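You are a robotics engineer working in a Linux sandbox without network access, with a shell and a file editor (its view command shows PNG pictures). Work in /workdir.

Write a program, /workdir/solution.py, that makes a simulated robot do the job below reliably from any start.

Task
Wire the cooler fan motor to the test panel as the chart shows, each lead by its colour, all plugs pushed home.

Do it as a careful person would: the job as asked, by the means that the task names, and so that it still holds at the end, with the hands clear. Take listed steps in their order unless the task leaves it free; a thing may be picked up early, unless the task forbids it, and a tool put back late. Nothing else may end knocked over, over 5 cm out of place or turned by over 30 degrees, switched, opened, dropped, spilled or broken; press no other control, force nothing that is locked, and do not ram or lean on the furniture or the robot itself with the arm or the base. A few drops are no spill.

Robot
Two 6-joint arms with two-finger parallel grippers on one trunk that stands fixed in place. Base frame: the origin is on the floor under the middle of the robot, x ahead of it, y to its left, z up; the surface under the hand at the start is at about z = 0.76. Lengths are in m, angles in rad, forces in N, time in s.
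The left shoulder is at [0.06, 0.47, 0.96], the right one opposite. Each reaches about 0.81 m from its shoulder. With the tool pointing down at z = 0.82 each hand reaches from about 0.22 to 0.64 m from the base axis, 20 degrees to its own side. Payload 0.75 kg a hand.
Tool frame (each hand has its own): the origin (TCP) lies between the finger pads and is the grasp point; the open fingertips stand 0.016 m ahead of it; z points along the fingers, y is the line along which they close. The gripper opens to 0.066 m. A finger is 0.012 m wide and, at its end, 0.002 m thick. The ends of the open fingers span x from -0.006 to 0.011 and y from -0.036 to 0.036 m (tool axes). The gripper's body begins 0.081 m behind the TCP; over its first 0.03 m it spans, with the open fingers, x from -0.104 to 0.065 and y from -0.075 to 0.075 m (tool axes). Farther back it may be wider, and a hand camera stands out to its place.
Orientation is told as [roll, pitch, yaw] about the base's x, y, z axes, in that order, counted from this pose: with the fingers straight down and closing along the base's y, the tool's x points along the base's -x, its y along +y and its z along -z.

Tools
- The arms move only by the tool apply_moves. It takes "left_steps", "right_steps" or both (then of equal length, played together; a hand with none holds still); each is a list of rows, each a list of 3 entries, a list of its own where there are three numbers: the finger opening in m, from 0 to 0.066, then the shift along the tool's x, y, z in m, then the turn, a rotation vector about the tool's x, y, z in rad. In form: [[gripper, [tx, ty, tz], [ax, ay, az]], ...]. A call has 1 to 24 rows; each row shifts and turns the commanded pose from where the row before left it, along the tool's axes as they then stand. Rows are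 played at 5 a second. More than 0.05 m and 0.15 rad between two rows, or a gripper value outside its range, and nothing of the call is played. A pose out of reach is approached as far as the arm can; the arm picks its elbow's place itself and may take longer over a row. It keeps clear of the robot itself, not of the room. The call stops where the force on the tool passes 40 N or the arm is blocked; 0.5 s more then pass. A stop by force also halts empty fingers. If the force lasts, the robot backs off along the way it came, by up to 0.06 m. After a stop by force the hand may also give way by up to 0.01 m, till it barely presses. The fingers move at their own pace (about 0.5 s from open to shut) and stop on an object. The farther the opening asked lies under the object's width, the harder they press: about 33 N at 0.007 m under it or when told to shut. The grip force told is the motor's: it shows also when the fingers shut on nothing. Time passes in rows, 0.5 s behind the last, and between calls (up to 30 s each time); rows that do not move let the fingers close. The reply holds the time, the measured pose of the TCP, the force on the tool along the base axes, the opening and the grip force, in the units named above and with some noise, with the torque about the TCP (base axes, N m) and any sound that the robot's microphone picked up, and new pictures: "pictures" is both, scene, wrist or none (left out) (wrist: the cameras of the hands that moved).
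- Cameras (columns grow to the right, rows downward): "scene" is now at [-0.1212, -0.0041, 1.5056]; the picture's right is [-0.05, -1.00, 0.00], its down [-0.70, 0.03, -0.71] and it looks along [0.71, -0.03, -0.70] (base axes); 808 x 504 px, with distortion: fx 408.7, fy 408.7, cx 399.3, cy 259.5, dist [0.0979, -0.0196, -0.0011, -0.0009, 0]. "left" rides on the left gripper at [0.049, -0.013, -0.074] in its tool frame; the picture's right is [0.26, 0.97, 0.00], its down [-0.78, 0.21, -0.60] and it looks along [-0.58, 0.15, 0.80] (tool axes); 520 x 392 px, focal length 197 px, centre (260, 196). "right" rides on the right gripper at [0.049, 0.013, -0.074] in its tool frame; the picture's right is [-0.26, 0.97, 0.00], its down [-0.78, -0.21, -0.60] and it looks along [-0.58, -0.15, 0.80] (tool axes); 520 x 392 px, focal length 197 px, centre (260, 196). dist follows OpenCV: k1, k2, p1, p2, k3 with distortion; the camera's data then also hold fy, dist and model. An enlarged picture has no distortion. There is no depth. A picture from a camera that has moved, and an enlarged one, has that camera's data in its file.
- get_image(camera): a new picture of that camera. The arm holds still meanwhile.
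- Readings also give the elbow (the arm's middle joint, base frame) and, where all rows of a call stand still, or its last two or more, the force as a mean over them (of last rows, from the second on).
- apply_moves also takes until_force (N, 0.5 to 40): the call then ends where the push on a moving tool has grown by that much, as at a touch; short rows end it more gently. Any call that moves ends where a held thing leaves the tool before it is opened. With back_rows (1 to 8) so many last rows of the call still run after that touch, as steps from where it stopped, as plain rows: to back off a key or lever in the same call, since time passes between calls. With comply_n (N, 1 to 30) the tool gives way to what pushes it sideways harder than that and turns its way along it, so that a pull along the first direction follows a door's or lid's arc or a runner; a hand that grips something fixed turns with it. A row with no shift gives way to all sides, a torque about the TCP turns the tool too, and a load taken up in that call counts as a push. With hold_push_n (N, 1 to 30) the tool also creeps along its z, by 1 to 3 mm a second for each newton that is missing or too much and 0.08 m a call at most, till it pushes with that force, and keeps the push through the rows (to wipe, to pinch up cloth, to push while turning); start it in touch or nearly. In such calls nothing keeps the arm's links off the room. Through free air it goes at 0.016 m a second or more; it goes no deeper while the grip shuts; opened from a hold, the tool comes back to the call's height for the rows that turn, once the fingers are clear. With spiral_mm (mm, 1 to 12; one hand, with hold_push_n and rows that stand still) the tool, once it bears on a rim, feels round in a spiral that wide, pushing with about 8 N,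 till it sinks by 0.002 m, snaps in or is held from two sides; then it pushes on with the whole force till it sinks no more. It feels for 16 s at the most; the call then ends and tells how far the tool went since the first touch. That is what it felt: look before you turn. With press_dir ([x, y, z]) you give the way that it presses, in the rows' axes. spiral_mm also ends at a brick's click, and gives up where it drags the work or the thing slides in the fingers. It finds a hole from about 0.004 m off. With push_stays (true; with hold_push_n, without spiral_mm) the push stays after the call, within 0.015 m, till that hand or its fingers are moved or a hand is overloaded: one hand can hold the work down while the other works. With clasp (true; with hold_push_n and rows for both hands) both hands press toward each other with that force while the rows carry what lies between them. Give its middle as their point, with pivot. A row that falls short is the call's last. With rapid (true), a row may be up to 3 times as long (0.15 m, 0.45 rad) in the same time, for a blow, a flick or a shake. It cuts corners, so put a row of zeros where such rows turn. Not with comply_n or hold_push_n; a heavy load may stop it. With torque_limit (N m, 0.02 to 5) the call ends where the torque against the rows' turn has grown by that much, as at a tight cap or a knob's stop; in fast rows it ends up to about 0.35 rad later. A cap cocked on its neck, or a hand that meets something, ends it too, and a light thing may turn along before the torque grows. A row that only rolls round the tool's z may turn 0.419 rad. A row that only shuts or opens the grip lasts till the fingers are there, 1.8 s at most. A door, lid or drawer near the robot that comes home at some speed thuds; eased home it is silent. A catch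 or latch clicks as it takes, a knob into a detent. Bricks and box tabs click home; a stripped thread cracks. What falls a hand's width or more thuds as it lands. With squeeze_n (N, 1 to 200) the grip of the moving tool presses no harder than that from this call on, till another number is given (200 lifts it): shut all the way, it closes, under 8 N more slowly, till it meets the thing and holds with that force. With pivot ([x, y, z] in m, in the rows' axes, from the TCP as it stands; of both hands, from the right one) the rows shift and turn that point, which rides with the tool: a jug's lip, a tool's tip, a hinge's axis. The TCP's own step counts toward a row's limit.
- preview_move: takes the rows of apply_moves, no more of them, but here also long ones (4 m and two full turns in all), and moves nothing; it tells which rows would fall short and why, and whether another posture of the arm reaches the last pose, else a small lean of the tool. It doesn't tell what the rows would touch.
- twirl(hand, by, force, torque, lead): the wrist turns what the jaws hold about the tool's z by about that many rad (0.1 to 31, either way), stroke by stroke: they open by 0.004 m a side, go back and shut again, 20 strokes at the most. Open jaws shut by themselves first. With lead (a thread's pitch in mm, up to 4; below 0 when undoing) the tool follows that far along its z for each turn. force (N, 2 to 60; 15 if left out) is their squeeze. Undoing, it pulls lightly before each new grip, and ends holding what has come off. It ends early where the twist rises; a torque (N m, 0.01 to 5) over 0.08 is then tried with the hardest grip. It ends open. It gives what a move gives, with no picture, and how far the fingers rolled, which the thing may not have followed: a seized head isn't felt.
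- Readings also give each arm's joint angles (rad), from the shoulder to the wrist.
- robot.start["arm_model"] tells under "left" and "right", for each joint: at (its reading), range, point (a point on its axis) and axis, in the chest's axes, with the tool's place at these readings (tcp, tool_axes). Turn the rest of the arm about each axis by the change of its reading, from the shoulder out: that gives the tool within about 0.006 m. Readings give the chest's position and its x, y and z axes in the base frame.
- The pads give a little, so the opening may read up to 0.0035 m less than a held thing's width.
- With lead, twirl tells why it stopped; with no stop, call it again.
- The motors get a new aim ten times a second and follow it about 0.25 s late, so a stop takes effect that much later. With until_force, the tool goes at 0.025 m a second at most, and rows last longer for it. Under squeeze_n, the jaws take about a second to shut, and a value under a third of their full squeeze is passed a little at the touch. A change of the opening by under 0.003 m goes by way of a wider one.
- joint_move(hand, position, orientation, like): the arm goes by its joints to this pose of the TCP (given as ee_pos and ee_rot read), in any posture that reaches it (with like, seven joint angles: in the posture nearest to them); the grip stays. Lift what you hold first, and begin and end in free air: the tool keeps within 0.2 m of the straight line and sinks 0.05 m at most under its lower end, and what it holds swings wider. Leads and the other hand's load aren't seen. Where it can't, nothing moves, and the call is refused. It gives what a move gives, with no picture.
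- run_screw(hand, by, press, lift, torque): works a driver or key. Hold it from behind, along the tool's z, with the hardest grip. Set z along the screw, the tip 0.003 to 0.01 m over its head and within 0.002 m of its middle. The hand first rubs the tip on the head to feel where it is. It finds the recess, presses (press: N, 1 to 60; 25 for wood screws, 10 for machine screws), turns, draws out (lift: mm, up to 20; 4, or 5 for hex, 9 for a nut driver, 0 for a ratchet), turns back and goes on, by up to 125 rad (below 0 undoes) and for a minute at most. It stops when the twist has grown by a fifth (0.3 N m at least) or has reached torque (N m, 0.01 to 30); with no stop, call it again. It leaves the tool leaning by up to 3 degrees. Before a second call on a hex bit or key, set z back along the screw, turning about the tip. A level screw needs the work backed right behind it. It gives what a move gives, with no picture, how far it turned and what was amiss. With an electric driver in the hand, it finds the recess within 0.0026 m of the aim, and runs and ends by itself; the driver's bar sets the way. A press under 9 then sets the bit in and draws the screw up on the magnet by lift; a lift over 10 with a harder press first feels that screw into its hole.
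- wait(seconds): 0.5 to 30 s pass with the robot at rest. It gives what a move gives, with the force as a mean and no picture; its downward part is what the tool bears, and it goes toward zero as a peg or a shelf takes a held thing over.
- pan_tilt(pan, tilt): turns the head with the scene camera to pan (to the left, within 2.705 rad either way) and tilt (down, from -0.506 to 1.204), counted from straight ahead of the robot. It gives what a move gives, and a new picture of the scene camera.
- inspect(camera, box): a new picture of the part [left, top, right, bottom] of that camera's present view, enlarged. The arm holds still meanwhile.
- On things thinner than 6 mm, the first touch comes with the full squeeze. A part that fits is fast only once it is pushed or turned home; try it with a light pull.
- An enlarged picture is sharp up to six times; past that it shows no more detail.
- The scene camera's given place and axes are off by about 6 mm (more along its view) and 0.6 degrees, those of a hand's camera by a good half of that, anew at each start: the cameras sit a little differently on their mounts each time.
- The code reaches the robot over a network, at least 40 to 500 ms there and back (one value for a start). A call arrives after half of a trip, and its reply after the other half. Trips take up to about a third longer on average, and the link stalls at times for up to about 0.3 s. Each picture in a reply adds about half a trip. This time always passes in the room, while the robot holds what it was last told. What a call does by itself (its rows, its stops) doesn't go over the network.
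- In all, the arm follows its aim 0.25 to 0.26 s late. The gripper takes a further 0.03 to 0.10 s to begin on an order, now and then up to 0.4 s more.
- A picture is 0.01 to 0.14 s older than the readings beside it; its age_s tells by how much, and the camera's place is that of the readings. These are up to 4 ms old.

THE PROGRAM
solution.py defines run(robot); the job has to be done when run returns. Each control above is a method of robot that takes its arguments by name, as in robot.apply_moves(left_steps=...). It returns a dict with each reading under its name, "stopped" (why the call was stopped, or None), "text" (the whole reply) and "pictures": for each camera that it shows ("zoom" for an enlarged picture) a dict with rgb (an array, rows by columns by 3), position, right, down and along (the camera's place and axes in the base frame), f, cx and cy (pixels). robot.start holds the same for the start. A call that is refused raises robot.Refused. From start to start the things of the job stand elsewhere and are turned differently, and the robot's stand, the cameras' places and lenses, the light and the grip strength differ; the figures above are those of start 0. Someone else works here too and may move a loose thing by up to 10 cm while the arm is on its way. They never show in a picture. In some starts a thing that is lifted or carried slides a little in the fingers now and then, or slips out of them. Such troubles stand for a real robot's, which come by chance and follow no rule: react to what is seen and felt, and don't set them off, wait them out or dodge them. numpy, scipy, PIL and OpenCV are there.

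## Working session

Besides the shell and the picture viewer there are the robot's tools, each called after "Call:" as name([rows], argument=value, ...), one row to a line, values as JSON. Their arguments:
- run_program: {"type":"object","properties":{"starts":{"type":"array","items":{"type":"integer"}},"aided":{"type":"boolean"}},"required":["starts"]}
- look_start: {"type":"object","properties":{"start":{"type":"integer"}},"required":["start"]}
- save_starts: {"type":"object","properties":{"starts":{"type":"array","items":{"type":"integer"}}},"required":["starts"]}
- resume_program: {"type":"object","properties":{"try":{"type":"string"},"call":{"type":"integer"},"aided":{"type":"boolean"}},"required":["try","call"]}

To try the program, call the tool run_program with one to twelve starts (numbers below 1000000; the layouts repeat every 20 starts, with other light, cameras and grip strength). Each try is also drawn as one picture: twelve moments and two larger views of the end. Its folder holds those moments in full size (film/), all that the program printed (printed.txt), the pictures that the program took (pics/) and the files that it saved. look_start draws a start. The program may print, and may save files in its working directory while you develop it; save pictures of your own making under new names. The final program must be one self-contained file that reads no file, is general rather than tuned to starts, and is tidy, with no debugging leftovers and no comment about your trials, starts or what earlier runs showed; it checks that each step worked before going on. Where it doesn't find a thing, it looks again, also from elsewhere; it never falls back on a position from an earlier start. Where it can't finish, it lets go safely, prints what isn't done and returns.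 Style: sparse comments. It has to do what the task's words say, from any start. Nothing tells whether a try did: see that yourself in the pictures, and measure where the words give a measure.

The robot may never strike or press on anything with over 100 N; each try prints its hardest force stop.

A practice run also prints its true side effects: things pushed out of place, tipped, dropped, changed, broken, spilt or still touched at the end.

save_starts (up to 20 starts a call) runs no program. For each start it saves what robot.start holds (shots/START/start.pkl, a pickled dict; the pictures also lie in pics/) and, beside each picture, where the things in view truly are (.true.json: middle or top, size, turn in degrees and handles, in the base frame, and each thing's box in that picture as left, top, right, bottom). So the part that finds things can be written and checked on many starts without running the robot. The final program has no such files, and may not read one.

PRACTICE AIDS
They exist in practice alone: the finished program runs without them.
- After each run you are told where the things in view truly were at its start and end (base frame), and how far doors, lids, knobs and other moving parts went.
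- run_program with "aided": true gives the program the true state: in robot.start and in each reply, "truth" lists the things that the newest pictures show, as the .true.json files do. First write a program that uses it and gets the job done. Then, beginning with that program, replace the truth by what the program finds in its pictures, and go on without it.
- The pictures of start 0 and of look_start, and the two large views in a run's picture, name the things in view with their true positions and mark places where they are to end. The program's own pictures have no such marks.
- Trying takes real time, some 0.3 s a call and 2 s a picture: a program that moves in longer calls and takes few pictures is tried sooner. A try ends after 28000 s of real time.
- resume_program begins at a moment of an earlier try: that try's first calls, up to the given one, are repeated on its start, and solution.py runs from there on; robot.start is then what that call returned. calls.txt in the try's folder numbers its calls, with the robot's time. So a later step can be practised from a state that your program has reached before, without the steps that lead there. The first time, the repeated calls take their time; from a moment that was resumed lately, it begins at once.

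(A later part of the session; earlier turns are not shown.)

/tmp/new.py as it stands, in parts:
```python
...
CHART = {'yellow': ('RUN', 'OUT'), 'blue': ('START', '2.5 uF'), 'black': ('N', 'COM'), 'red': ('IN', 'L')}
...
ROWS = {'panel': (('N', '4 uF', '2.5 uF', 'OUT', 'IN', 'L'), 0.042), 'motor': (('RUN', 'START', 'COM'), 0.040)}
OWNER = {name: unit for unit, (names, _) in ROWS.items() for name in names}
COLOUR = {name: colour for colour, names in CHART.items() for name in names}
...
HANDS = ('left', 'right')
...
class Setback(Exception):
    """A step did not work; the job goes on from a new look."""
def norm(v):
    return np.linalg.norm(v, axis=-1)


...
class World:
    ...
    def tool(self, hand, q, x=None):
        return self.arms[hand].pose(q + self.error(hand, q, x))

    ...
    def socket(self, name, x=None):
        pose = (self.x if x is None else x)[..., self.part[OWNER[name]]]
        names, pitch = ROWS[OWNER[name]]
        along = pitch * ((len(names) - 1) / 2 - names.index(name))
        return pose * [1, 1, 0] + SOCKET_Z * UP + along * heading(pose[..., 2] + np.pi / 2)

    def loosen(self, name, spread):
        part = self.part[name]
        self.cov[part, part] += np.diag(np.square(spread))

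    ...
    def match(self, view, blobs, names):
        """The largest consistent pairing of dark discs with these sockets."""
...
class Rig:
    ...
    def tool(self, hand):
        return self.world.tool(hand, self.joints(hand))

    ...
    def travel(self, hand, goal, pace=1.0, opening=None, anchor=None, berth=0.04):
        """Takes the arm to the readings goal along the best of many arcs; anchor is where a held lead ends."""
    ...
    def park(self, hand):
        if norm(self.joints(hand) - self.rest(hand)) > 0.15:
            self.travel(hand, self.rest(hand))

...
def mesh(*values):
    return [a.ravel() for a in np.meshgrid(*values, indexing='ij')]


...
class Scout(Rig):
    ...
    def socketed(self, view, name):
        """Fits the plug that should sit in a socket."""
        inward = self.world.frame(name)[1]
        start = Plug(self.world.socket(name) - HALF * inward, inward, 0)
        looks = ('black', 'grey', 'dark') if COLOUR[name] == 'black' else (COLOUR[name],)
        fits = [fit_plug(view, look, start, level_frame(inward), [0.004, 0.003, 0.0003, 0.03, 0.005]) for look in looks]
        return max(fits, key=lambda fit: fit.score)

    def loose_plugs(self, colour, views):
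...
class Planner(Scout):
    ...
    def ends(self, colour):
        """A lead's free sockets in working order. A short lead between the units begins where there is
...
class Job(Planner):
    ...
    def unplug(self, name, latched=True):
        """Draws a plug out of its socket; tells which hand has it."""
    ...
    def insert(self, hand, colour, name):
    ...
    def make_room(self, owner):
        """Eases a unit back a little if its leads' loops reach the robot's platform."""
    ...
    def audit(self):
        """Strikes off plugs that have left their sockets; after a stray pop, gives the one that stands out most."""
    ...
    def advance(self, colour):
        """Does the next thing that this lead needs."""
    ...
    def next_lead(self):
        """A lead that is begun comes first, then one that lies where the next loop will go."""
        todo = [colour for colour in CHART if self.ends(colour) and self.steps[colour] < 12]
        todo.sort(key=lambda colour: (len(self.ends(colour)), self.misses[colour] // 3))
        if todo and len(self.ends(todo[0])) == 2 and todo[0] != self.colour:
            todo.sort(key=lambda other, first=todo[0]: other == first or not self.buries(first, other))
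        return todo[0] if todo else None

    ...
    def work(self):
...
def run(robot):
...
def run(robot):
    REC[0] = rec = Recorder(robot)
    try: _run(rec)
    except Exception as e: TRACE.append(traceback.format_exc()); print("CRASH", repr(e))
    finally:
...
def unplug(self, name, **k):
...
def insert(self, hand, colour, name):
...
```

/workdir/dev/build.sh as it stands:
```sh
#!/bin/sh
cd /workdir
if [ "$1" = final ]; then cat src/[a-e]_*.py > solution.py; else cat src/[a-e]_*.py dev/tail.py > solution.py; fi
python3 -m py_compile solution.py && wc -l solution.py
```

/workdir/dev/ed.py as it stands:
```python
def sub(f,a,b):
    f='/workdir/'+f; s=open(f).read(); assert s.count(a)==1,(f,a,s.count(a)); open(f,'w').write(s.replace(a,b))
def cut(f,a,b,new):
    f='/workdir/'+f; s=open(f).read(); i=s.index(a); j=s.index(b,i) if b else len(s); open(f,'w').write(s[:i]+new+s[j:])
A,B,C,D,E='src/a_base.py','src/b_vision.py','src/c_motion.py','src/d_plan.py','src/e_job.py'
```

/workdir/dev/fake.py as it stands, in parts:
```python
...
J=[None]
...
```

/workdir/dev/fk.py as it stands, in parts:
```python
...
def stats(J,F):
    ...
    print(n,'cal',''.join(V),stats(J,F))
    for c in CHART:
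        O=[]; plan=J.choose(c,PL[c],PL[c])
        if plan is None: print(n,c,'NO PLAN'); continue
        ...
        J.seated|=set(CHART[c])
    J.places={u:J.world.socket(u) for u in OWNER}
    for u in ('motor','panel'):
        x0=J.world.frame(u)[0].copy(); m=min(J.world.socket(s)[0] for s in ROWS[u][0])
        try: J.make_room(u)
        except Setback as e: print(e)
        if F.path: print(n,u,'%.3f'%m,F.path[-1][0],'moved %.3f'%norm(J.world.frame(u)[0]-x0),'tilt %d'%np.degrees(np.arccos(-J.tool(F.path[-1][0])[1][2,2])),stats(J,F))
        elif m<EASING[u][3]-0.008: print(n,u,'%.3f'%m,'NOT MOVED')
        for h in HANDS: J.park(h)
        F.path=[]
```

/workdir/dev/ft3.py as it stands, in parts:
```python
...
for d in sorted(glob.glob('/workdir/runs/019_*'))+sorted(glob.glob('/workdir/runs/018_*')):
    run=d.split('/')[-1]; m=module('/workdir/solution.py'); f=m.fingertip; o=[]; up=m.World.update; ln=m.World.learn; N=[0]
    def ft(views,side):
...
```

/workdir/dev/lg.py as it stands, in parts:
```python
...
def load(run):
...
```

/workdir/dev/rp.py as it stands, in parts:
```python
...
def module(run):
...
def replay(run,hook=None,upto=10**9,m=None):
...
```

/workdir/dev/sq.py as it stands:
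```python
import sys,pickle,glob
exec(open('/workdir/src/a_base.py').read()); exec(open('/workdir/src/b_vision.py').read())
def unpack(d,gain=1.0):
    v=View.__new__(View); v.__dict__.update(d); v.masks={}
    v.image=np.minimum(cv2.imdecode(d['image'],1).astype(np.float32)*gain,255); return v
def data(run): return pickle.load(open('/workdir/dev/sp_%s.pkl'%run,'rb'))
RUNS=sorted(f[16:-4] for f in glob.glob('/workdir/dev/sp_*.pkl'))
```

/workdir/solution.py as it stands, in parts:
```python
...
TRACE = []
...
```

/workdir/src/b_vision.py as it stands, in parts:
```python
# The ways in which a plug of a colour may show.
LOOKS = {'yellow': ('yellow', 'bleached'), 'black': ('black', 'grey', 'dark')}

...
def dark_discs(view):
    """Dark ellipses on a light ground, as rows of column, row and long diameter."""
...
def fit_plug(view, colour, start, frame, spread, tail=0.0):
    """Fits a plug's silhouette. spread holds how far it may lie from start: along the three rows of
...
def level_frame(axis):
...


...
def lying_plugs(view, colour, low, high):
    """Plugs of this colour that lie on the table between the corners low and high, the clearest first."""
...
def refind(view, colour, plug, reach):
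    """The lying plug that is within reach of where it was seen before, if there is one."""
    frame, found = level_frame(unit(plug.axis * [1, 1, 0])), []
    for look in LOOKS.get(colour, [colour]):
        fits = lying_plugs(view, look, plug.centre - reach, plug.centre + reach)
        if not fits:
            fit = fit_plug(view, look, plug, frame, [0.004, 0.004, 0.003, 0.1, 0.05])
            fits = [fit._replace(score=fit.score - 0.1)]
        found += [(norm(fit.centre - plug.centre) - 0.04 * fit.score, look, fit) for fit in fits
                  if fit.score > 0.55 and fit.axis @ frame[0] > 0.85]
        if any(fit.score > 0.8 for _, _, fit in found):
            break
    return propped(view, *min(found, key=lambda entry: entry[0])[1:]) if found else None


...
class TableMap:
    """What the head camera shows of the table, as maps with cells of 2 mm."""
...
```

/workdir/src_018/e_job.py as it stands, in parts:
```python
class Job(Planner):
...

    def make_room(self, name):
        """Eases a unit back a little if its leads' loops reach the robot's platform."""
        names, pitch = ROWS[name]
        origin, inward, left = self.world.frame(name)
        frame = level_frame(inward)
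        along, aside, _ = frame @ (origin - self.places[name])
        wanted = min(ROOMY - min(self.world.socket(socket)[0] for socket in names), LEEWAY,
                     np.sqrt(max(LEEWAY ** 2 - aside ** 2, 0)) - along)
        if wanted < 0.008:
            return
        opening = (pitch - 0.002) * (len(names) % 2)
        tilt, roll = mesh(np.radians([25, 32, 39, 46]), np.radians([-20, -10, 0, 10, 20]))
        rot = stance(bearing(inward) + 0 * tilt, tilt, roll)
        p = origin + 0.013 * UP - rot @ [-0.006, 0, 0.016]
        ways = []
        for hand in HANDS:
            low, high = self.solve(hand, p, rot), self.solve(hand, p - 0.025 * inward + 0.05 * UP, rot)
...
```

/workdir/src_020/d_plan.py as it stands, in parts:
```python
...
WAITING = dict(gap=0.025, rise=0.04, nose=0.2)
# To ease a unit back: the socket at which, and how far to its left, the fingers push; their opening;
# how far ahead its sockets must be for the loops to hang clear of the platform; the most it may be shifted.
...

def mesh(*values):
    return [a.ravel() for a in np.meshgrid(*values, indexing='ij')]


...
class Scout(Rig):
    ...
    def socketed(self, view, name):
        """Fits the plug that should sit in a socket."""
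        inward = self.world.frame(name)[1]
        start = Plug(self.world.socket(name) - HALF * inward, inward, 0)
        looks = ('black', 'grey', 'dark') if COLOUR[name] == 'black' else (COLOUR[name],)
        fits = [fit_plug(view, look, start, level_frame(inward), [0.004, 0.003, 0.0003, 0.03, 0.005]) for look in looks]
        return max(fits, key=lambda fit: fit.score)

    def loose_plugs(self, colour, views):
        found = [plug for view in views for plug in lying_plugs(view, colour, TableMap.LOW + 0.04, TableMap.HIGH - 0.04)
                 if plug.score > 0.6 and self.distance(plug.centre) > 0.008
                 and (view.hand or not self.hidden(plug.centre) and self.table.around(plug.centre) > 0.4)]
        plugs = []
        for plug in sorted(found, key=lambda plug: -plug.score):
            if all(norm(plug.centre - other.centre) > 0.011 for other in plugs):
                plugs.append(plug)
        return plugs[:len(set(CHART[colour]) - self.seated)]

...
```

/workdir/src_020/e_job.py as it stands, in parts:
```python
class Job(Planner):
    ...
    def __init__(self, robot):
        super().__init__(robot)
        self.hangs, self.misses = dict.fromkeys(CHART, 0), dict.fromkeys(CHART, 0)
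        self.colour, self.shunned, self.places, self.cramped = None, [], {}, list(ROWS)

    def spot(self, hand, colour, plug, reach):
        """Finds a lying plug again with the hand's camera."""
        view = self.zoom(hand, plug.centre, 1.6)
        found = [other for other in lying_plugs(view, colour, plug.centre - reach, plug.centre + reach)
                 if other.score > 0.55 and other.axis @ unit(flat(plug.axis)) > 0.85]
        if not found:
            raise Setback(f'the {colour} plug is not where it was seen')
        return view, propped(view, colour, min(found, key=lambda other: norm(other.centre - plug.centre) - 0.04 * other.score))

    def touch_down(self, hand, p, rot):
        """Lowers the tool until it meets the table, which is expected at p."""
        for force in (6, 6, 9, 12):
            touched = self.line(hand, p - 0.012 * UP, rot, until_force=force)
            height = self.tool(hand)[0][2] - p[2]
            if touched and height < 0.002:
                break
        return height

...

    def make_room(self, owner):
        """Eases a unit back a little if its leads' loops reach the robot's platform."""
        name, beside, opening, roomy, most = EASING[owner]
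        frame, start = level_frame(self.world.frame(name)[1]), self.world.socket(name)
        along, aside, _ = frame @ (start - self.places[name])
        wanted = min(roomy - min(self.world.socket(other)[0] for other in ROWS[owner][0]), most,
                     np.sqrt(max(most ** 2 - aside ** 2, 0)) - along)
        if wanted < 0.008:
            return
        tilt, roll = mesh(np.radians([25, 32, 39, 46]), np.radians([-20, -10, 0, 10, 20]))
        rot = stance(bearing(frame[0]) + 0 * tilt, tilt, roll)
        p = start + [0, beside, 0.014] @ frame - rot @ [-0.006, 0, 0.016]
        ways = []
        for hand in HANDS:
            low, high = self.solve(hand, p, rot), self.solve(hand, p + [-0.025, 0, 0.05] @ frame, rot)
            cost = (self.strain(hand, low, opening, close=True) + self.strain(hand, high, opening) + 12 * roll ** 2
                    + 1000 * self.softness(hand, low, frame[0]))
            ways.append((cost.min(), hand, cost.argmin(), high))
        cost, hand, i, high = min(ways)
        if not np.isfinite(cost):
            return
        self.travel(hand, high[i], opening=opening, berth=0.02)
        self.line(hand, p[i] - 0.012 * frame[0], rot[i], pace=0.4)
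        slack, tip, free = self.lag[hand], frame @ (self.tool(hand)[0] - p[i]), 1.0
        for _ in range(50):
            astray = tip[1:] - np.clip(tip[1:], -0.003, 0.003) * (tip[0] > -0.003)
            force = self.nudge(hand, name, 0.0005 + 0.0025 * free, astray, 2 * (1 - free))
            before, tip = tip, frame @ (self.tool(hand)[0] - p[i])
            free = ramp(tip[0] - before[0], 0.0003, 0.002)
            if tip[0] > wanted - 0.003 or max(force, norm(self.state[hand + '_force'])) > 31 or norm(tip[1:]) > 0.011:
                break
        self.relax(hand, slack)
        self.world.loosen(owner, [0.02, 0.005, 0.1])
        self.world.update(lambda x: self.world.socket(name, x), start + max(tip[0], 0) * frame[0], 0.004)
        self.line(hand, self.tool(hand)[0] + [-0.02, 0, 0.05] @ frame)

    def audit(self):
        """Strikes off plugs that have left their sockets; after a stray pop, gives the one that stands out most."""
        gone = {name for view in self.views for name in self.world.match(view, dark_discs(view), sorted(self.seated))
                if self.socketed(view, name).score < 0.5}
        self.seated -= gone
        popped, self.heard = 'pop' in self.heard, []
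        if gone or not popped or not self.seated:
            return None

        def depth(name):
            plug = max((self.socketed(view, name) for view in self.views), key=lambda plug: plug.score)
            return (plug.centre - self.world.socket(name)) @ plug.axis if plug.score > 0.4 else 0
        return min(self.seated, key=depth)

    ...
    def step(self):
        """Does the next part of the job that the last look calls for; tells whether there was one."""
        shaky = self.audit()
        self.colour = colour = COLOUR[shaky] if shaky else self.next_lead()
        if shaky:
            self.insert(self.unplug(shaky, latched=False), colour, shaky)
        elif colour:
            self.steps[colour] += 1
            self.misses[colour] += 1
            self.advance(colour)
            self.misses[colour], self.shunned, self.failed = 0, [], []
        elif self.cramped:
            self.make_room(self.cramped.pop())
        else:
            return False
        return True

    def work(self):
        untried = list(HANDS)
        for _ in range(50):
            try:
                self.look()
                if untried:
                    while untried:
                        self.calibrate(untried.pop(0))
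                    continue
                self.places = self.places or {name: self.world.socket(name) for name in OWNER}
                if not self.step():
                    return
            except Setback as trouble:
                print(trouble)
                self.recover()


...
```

```bash
cd /workdir && cat > dev/su.py <<'EOF'
exec(open('/workdir/dev/sq.py').read())
from multiprocessing import Pool
def one(run):
    cv2.setNumThreads(1); O=[]; seen=set()
    for i,ds,colour,T,res in data(run)[2]:
        if colour!='yellow' or i in seen or len(seen)>(6 if run.endswith('104') else 1): continue
        seen.add(i); o='%s:%d'%(run[9:],i)
        for look in LOOKS[colour]:
            P=[p for d in ds for p in lying_plugs(unpack(d),look,TableMap.LOW+0.04,TableMap.HIGH-0.04) if p.score>0.6]
            hit=[max([p.score for p in P if norm(p.centre[:2]-t[:2])<0.018],default=0) for t in T]
            fp=[p for p in P if all(norm(p.centre[:2]-t[:2])>0.018 for t in T)]
            o+=' | '+' '.join('%.2f'%h for h in hit)+''.join(' F(%d,%d,%.2f)'%(*(1e3*p.centre[:2]),p.score) for p in fp)
        O.append(o)
    return O
with Pool(2) as p: O=sum(p.map(one,RUNS),[])
print('\n'.join(a.ljust(60)+b for a,b in zip(O[::2],O[1::2]+[''])))
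EOF
time python3 dev/su.py
```

```text
80:23 | 0.95 0.92 | 0.95 0.92                               80:65 | 0.99 F(437,187,0.90) F(437,187,0.89) | 1.00 F(437,187,0.90) F(437,187,0.89)
81:23 | 0.92 0.95 | 0.92 0.95                               81:135 | 1.00 1.00 F(627,-261,0.60) | 1.00 1.00 F(627,-261,0.60)
82:23 | 0.98 0.98 F(558,-145,0.62) F(558,-145,0.61) | 0.98 0.9882:66 | 1.00 F(322,192,0.85) F(560,-146,0.63) F(322,192,0.87) F(560,-146,0.63) F(559,-74,0.60) | 1.00 F(322,192,0.85) F(360,192,0.60) F(322,192,0.87) F(360,192,0.62)
87:23 | 1.00 1.00 | 1.00 1.00                               87:65 | 1.00 F(464,262,0.85) F(464,262,0.86) F(691,-87,0.60) | 1.00 F(464,262,0.85) F(464,262,0.81)
88:23 | 0.96 0.99 | 0.96 0.99                               88:66 | 0.96 F(479,201,0.89) F(479,201,0.86) | 0.96 F(479,201,0.89) F(479,201,0.85)
91:23 | 0.99 0.96 | 0.99 0.96                               91:82 | 1.00 F(395,152,0.84) F(395,152,0.84) | 1.00 F(395,152,0.78) F(395,152,0.78)
92:23 | 0.00 0.00 F(438,335,1.00) F(397,319,0.99) | 0.00 0.00 F(438,335,1.00) F(397,319,0.99)92:64 | 1.00 F(473,238,0.92) F(464,238,0.65) F(473,238,0.91) F(465,238,0.66) | 1.00 F(473,238,0.92) F(464,238,0.65) F(473,238,0.91) F(465,238,0.66)
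97:23 | 0.99 0.98 | 0.99 0.98                               97:65 | 0.98 F(426,264,0.93) F(426,264,0.95) | 0.98 F(426,264,0.93) F(426,264,0.95)
98:23 | 0.96 0.99 | 0.96 0.98                               98:63 | 1.00 F(411,202,0.88) F(407,202,0.93) | 1.00 F(411,202,0.88) F(410,202,0.85)
99:23 | 0.96 0.99 | 0.96 0.99                               99:65 | 1.00 F(412,189,0.86) F(628,-78,0.60) F(412,189,0.87) F(625,-151,0.63) | 1.00 F(412,189,0.86) F(628,-78,0.60) F(412,189,0.87) F(625,-151,0.63)
102:23 | 0.98 0.93 F(558,-142,0.62) F(557,-70,0.61) F(553,-142,0.62) F(557,-70,0.61) | 0.98 0.93 F(558,-142,0.62) F(557,-70,0.61) F(553,-142,0.62) F(557,-70,0.61)102:67 | 1.00 F(322,194,0.85) F(555,-144,0.62) F(559,-72,0.61) F(322,194,0.84) F(555,-144,0.62) F(559,-72,0.62) | 1.00 F(322,194,0.85) F(555,-144,0.62) F(559,-72,0.61) F(322,194,0.84) F(555,-144,0.62) F(559,-72,0.62)
103:23 | 0.98 0.93 F(563,-15,0.62) F(563,-15,0.61) | 0.98 0.93 F(563,-15,0.62)103:67 | 1.00 F(375,243,0.87) F(375,243,0.87) F(565,-15,0.61) | 1.00 F(375,243,0.87) F(418,248,0.68) F(375,243,0.87) F(417,248,0.63)
104:117 | 0.91 0.90 | 1.00 1.00                             104:123 | 0.91 0.90 | 1.00 1.00
104:129 | 0.91 0.90 | 1.00 1.00                             104:135 | 0.91 0.90 | 1.00 1.00
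104:314 | 0.89 0.88 | 1.00 1.00                             104:320 | 0.90 0.89 | 1.00 1.00
104:326 | 0.90 0.88 | 1.00 1.00                             105:23 | 1.00 0.99 | 1.00 0.99
105:70 | 0.98 F(458,225,0.95) F(268,221,0.69) F(458,225,0.92) | 0.98 F(458,225,0.95) F(268,221,0.69) F(458,225,0.92)106:23 | 0.98 0.99 F(658,-7,0.60) F(443,504,0.60) | 0.98 0.99 F(443,504,0.60)
106:70 | 0.98 F(417,238,0.92) F(659,-79,0.60) F(416,238,0.92) F(659,-79,0.60) | 0.98 F(417,238,0.92) F(416,238,0.92)108:23 | 1.00 1.00 | 1.00 1.00
108:67 | 0.96 F(481,202,0.89) F(481,202,0.91) | 1.00        109:23 | 0.97 0.97 F(551,-217,0.65) F(542,-146,0.62) F(551,-217,0.64) F(542,-146,0.61) | 0.98 0.97 F(551,-217,0.65) F(542,-146,0.62) F(551,-217,0.64) F(542,-146,0.60)
109:66 | 0.98 F(352,156,0.92) F(552,-218,0.66) F(543,-147,0.61) F(352,156,0.94) F(552,-218,0.64) F(543,-147,0.63) | 0.98 F(352,156,0.92) F(552,-218,0.66) F(543,-147,0.61) F(352,156,0.95) F(552,-218,0.64) F(543,-147,0.61)110:23 | 0.99 1.00 F(578,-185,0.62) F(578,-185,0.62) | 0.99 1.00 F(578,-185,0.62) F(578,-185,0.62)
110:70 | 1.00 F(354,169,0.85) F(578,-186,0.62) F(354,169,0.85) F(579,-186,0.61) | 1.00 F(354,169,0.85) F(578,-186,0.62) F(354,169,0.83) F(579,-186,0.61)113:23 | 0.99 0.97 F(583,-9,0.63) F(585,-81,0.62) F(578,-9,0.61) F(585,-81,0.62) F(578,-9,0.61) | 0.99 0.97 F(583,-9,0.63) F(585,-81,0.62) F(578,-9,0.61) F(585,-81,0.62) F(578,-9,0.61)
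113:69 | 0.98 F(347,250,0.88) F(587,-82,0.61) F(584,-10,0.60) F(348,250,0.90) F(580,-10,0.61) F(586,-82,0.63) F(584,-9,0.63) | 0.98 F(347,250,0.88) F(587,-82,0.61) F(584,-10,0.60) F(348,250,0.90) F(580,-10,0.61) F(586,-82,0.63) F(584,-9,0.63)114:23 | 1.00 0.98 F(579,-168,0.63) F(577,-96,0.61) F(578,-168,0.63) F(577,-96,0.62) | 1.00 0.98 F(579,-168,0.63) F(577,-96,0.61) F(578,-168,0.63) F(577,-96,0.62)
114:88 | 1.00 F(334,180,0.86) F(579,-168,0.63) F(582,-96,0.62) F(334,180,0.86) F(578,-168,0.63) F(578,-96,0.61) | 1.00 F(334,180,0.86) F(579,-168,0.63) F(582,-96,0.62) F(334,180,0.86) F(578,-168,0.63) F(578,-96,0.61)115:23 | 1.00 1.00 | 1.00 1.00 F(625,-26,0.61)
115:67 | 1.00 F(416,259,0.85) F(416,259,0.85) | 1.00 F(416,259,0.85) F(625,-26,0.60) F(416,259,0.85)116:23 | 1.00 1.00 F(580,-246,0.65) F(580,-246,0.65) F(573,-175,0.60) | 1.00 1.00
116:70 | 1.00 F(346,115,0.80) F(581,-247,0.66) F(345,115,0.86) F(581,-247,0.65) F(573,-176,0.60) | 1.00 F(346,115,0.80) F(346,115,0.73)
real	1m35.995s
user	2m50.088s
sys	0m10.303s
```

```bash
cd /workdir && cat > /tmp/e3.py <<'EOF'
from ed import *
sub(B,"LOOKS = {'yellow': ('yellow', 'bleached'), 'black': ('black', 'grey', 'dark')}","LOOKS = {'yellow': ('bleached', 'yellow'), 'blue': ('blue',), 'black': ('black', 'grey', 'dark'), 'red': ('red',)}")
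sub(B,"LOOKS.get(colour, [colour])","LOOKS[colour]")
sub(D,"""        looks = ('black', 'grey', 'dark') if COLOUR[name] == 'black' else (COLOUR[name],)
        fits = [fit_plug(view, look, start, level_frame(inward), [0.004, 0.003, 0.0003, 0.03, 0.005]) for look in looks]
""","""        fits = [fit_plug(view, look, start, level_frame(inward), [0.004, 0.003, 0.0003, 0.03, 0.005])
                for look in LOOKS[COLOUR[name]] if look != 'bleached']
""")
sub(D,"""    def loose_plugs(self, colour, views):
        found = [plug for view in views for plug in lying_plugs(view, colour, TableMap.LOW + 0.04, TableMap.HIGH - 0.04)
""","""    def loose_plugs(self, colour, views, extra=0):
        found = [plug for view in views
                 for plug in lying_plugs(view, LOOKS[colour][0], TableMap.LOW + 0.04, TableMap.HIGH - 0.04)
""")
sub(D,"plugs[:len(set(CHART[colour]) - self.seated)]","plugs[:len(set(CHART[colour]) - self.seated) + extra]")
cut(D,"# To ease a unit back","\n\ndef mesh","""# To ease a unit back at a socket: how far to its left the fingers push, their opening, and how far ahead
# the socket must be for the loops to hang clear of the platform. No socket is shifted by more than LEEWAY.
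EASING = {'START': (0.0, 0.038, 0.382), 'L': (-0.017, 0.0, 0.368), 'N': (0.017, 0.0, 0.368)}
LEEWAY = 0.038
""")
cut(E,"        found = [other for other in lying_plugs(view, colour, plug.centre - reach","    def touch_down","""        plug = refind(view, colour, plug, reach)
        if plug is None:
            raise Setback(f'the {colour} plug is not where it was seen')
        return view, plug

""")
sub(E,"None, [], {}, list(ROWS)","None, [], {}, 2 * list(EASING)")
cut(E,"    def make_room(","        tilt, roll = mesh(np.radians([25",'''    def make_room(self, name):
        """Eases a unit back a little if the loops would hang against the robot's platform; tells whether it did."""
        beside, opening, roomy = EASING[name]
        frame, start = level_frame(self.world.frame(name)[1]), self.world.socket(name)
        along, aside, _ = frame @ (start - self.places[name])
        wanted = min(roomy - start[0], LEEWAY, np.sqrt(max(LEEWAY ** 2 - aside ** 2, 0)) - along)
        if wanted < 0.008:
            return False
''')
sub(E,"""        if not np.isfinite(cost):
            return
        self.travel(hand, high[i], opening=opening""","""        if not np.isfinite(cost):
            return False
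        self.travel(hand, high[i], opening=opening""")
sub(E,"self.world.loosen(owner, [0.02, 0.005, 0.1])","self.world.loosen(OWNER[name], [0.02, 0.012, 0.1])")
sub(E,"+ [-0.02, 0, 0.05] @ frame)\n","+ [-0.02, 0, 0.05] @ frame)\n        return True\n")
cut(E,"        gone = {name for view in self.views","        if gone or not popped","""        popped, self.heard = 'pop' in self.heard, []
        empty = {name for view in self.views for name in self.world.match(view, dark_discs(view), sorted(self.seated))
                 if self.socketed(view, name).score < 0.5}
        gone = {name for name in empty
                if popped or len(self.loose_plugs(COLOUR[name], self.views, 1)) > len(self.ends(COLOUR[name]))}
        self.seated -= gone
""")
cut(E,"        shaky = self.audit()","    def work(","""        while self.cramped:
            if self.make_room(self.cramped.pop(0)):
                return True
        shaky = self.audit()
        self.colour = colour = COLOUR[shaky] if shaky else self.next_lead()
        if shaky:
            self.insert(self.unplug(shaky, latched=False), colour, shaky)
        elif colour:
            self.steps[colour] += 1
            self.misses[colour] += 1
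            self.advance(colour)
            self.misses[colour], self.shunned, self.failed = 0, [], []
        return colour is not None

""")
s=open('/workdir/dev/fk.py').read()
i=s.index("    J.places="); blk='''    J.places={u:J.world.socket(u) for u in OWNER}
    for u in 2*list(EASING):
        x0=J.world.socket(u).copy()
        try: did=J.make_room(u)
        except Setback as e: print(e)
        if F.path: print(n,u,'%.3f'%x0[0],F.path[-1][0],'moved %.3f'%norm(J.world.socket(u)-x0),'tilt %d'%np.degrees(np.arccos(-J.tool(F.path[-1][0])[1][2,2])),stats(J,F))
        elif x0[0]<EASING[u][2]-0.008: print(n,u,'%.3f'%x0[0],'NOT MOVED')
        for h in HANDS: J.park(h)
        F.path=[]
'''
s=s[:i]; s=s.replace("    for c in CHART:\n        O=[]",blk+"    for c in CHART:\n        O=[]"); open('/workdir/dev/fk.py','w').write(s)
EOF
PYTHONPATH=dev python3 /tmp/e3.py && dev/build.sh && python3 - <<'EOF'
import pickle,glob,collections
C=collections.Counter()
for d in glob.glob('/workdir/runs/020*'):
    for n,k,r in pickle.load(open(d+'/log.pkl','rb'))[1]:
        if not isinstance(r,str) and r.get('heard'): C[n,str(r['heard'])]+=1
print(C)
EOF
(python3 dev/fk.py 1 2 3 9 > /tmp/a.txt 2>&1 & python3 dev/fk.py 10 13 14 16 15 > /tmp/b.txt 2>&1; wait); cat /tmp/a.txt /tmp/b.txt | grep -v " cal " | sed 's/ slk.*//' | paste - - | column -t -s$'\t'
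```

```text
1850 solution.py
Counter({('apply_moves', 'snap'): 111, ('apply_moves', 'pop'): 17})bash: column: command not found
```

```bash
cd /workdir && cat /tmp/a.txt /tmp/b.txt | grep -v " cal " | sed 's/ slk.*//; s/  */ /g; s/0\.\([0-9][0-9][0-9]\)/.\1/g' | awk '{ if ($1!=p) printf "\n"; p=$1; $1=""; printf "%s;", $0 }' | sed 's/moved/m/g; s/tilt /t/g; s/clr /c/g; s/lee /l/g'
```

```text
 START .320 left m .036 t40 c.016 l.017; START .356 NOT MOVED; yel l 0.7 RUN c.064 l.026; blu l 0.7 START c.041 l.027; bla r 1.4 N c.023 l.013; red r 1.1 IN c.046 l-.007;
 START .311 left m .036 t39 c.017 l.010; L .329 right m .037 t44 c.017 l.010; N .350 left m .014 t46 c.018 l.029; START .347 NOT MOVED; yel l 0.8 RUN c.064 l.017; blu l 0.8 START c.041 l.019; bla r 1.5 N c.030 l.023; red r 2.1 IN c.044 l.018;
 START .363 left m .015 t46 c.017 l.018; L .310 right m .036 t38 c.018 l.010; L .346 NOT MOVED; yel l 1.6 RUN c.040 l.014; blu l 0.8 START c.041 l.020; bla r 3.8 N c.041 l.018; red r 4.7 IN c.051 l.020;
 START .342 left m .036 t46 c.015 l.012; L .337 right m .029 t46 c.017 l.022; N .336 right m .018 t46 c.018 l.018; N .354 NOT MOVED; yel l 0.8 RUN c.044 l.019; blu l 0.8 START c.042 l.021; bla r 0.8 N c.040 l.016; red r 1.2 IN c.044 l-.007;
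 START .336 left m .036 t47 c.016 l.015; L .352 right m .013 t45 c.018 l.035; N .345 right m .022 t45 c.018 l.025; START .372 NOT MOVED; yel l 0.7 RUN c.056 l.020; blu l 1.0 START c.042 l.021; bla r 1.0 N c.046 l.012; red r 1.1 IN c.045 l.008;
 START .335 left m .036 t44 c.017 l.017; L .351 right m .016 t46 c.018 l.014; N .346 left m .020 t44 c.018 l.027; START .371 NOT MOVED; yel l 0.9 RUN c.065 l.018; blu l 0.9 START c.042 l.017; bla r 2.1 N c.030 l.020; red r 1.4 IN c.043 l.014;
 START .324 left m .035 t45 c.014 l.011; L .344 right m .021 t45 c.018 l.010; N .357 left m .010 t45 c.017 l.029; START .359 NOT MOVED; yel l 0.7 RUN c.063 l.021; blu l 0.9 START c.042 l.022; bla r 1.5 N c.029 l.019; red r 1.3 IN c.043 l.010;
 START .335 left m .036 t44 c.016 l.017; L .352 right m .014 t46 c.016 l.037; N .346 right m .022 t46 c.017 l.022; START .371 NOT MOVED; yel l 1.6 RUN c.063 l.023; blu l 0.8 START c.040 l.025; bla r 1.1 N c.028 l.011; red r 1.2 IN c.045 l-.004;
 yel l 0.9 RUN c.054 l.018; blu l 1.6 START c.044 l.017; bla r 3.9 N c.043 l.020; red r 2.4 IN c.050 l.023;
```

```bash
cd /workdir && rm -rf src_021 && cp -r src src_021 && cat > /tmp/t.py <<'EOF'
import sys; sys.path.insert(0,'/workdir/dev')
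from rp import *
m=module('/workdir/solution.py')
m,job,R=replay('020_start105',upto=120,m=m)
print('\n'.join(t[:110] for t in m.TRACE[-6:]))
EOF
python3 /tmp/t.py
```

```text
 113   spot (left, blue, Plug([487.3 375.8 765.8],[ 0.56 -0.83 -0.  ],0.99), 0.0120) -> (view, Plug([487.6 375
 114   ! stopped in row 3 (left hand): the force on the tool changed by as much as was asked; the commanded po
 114   touch_down (left, [0.4851 0.3792 0.7789], R) -> -0.0018
 117   held_plug (view, blue, Plug([ 0.6  0.  13.7],[-0.93  0.    0.36],0.00)) -> Plug([ 1.8  0.1 10.4],[-0.94
 117   approach (left, START) -> (0.0000, [ 0.9424  0.3684  1.9395 -0.8054  0.7207  1.6437])
 117 > hang (left, blue, START, 0)
```

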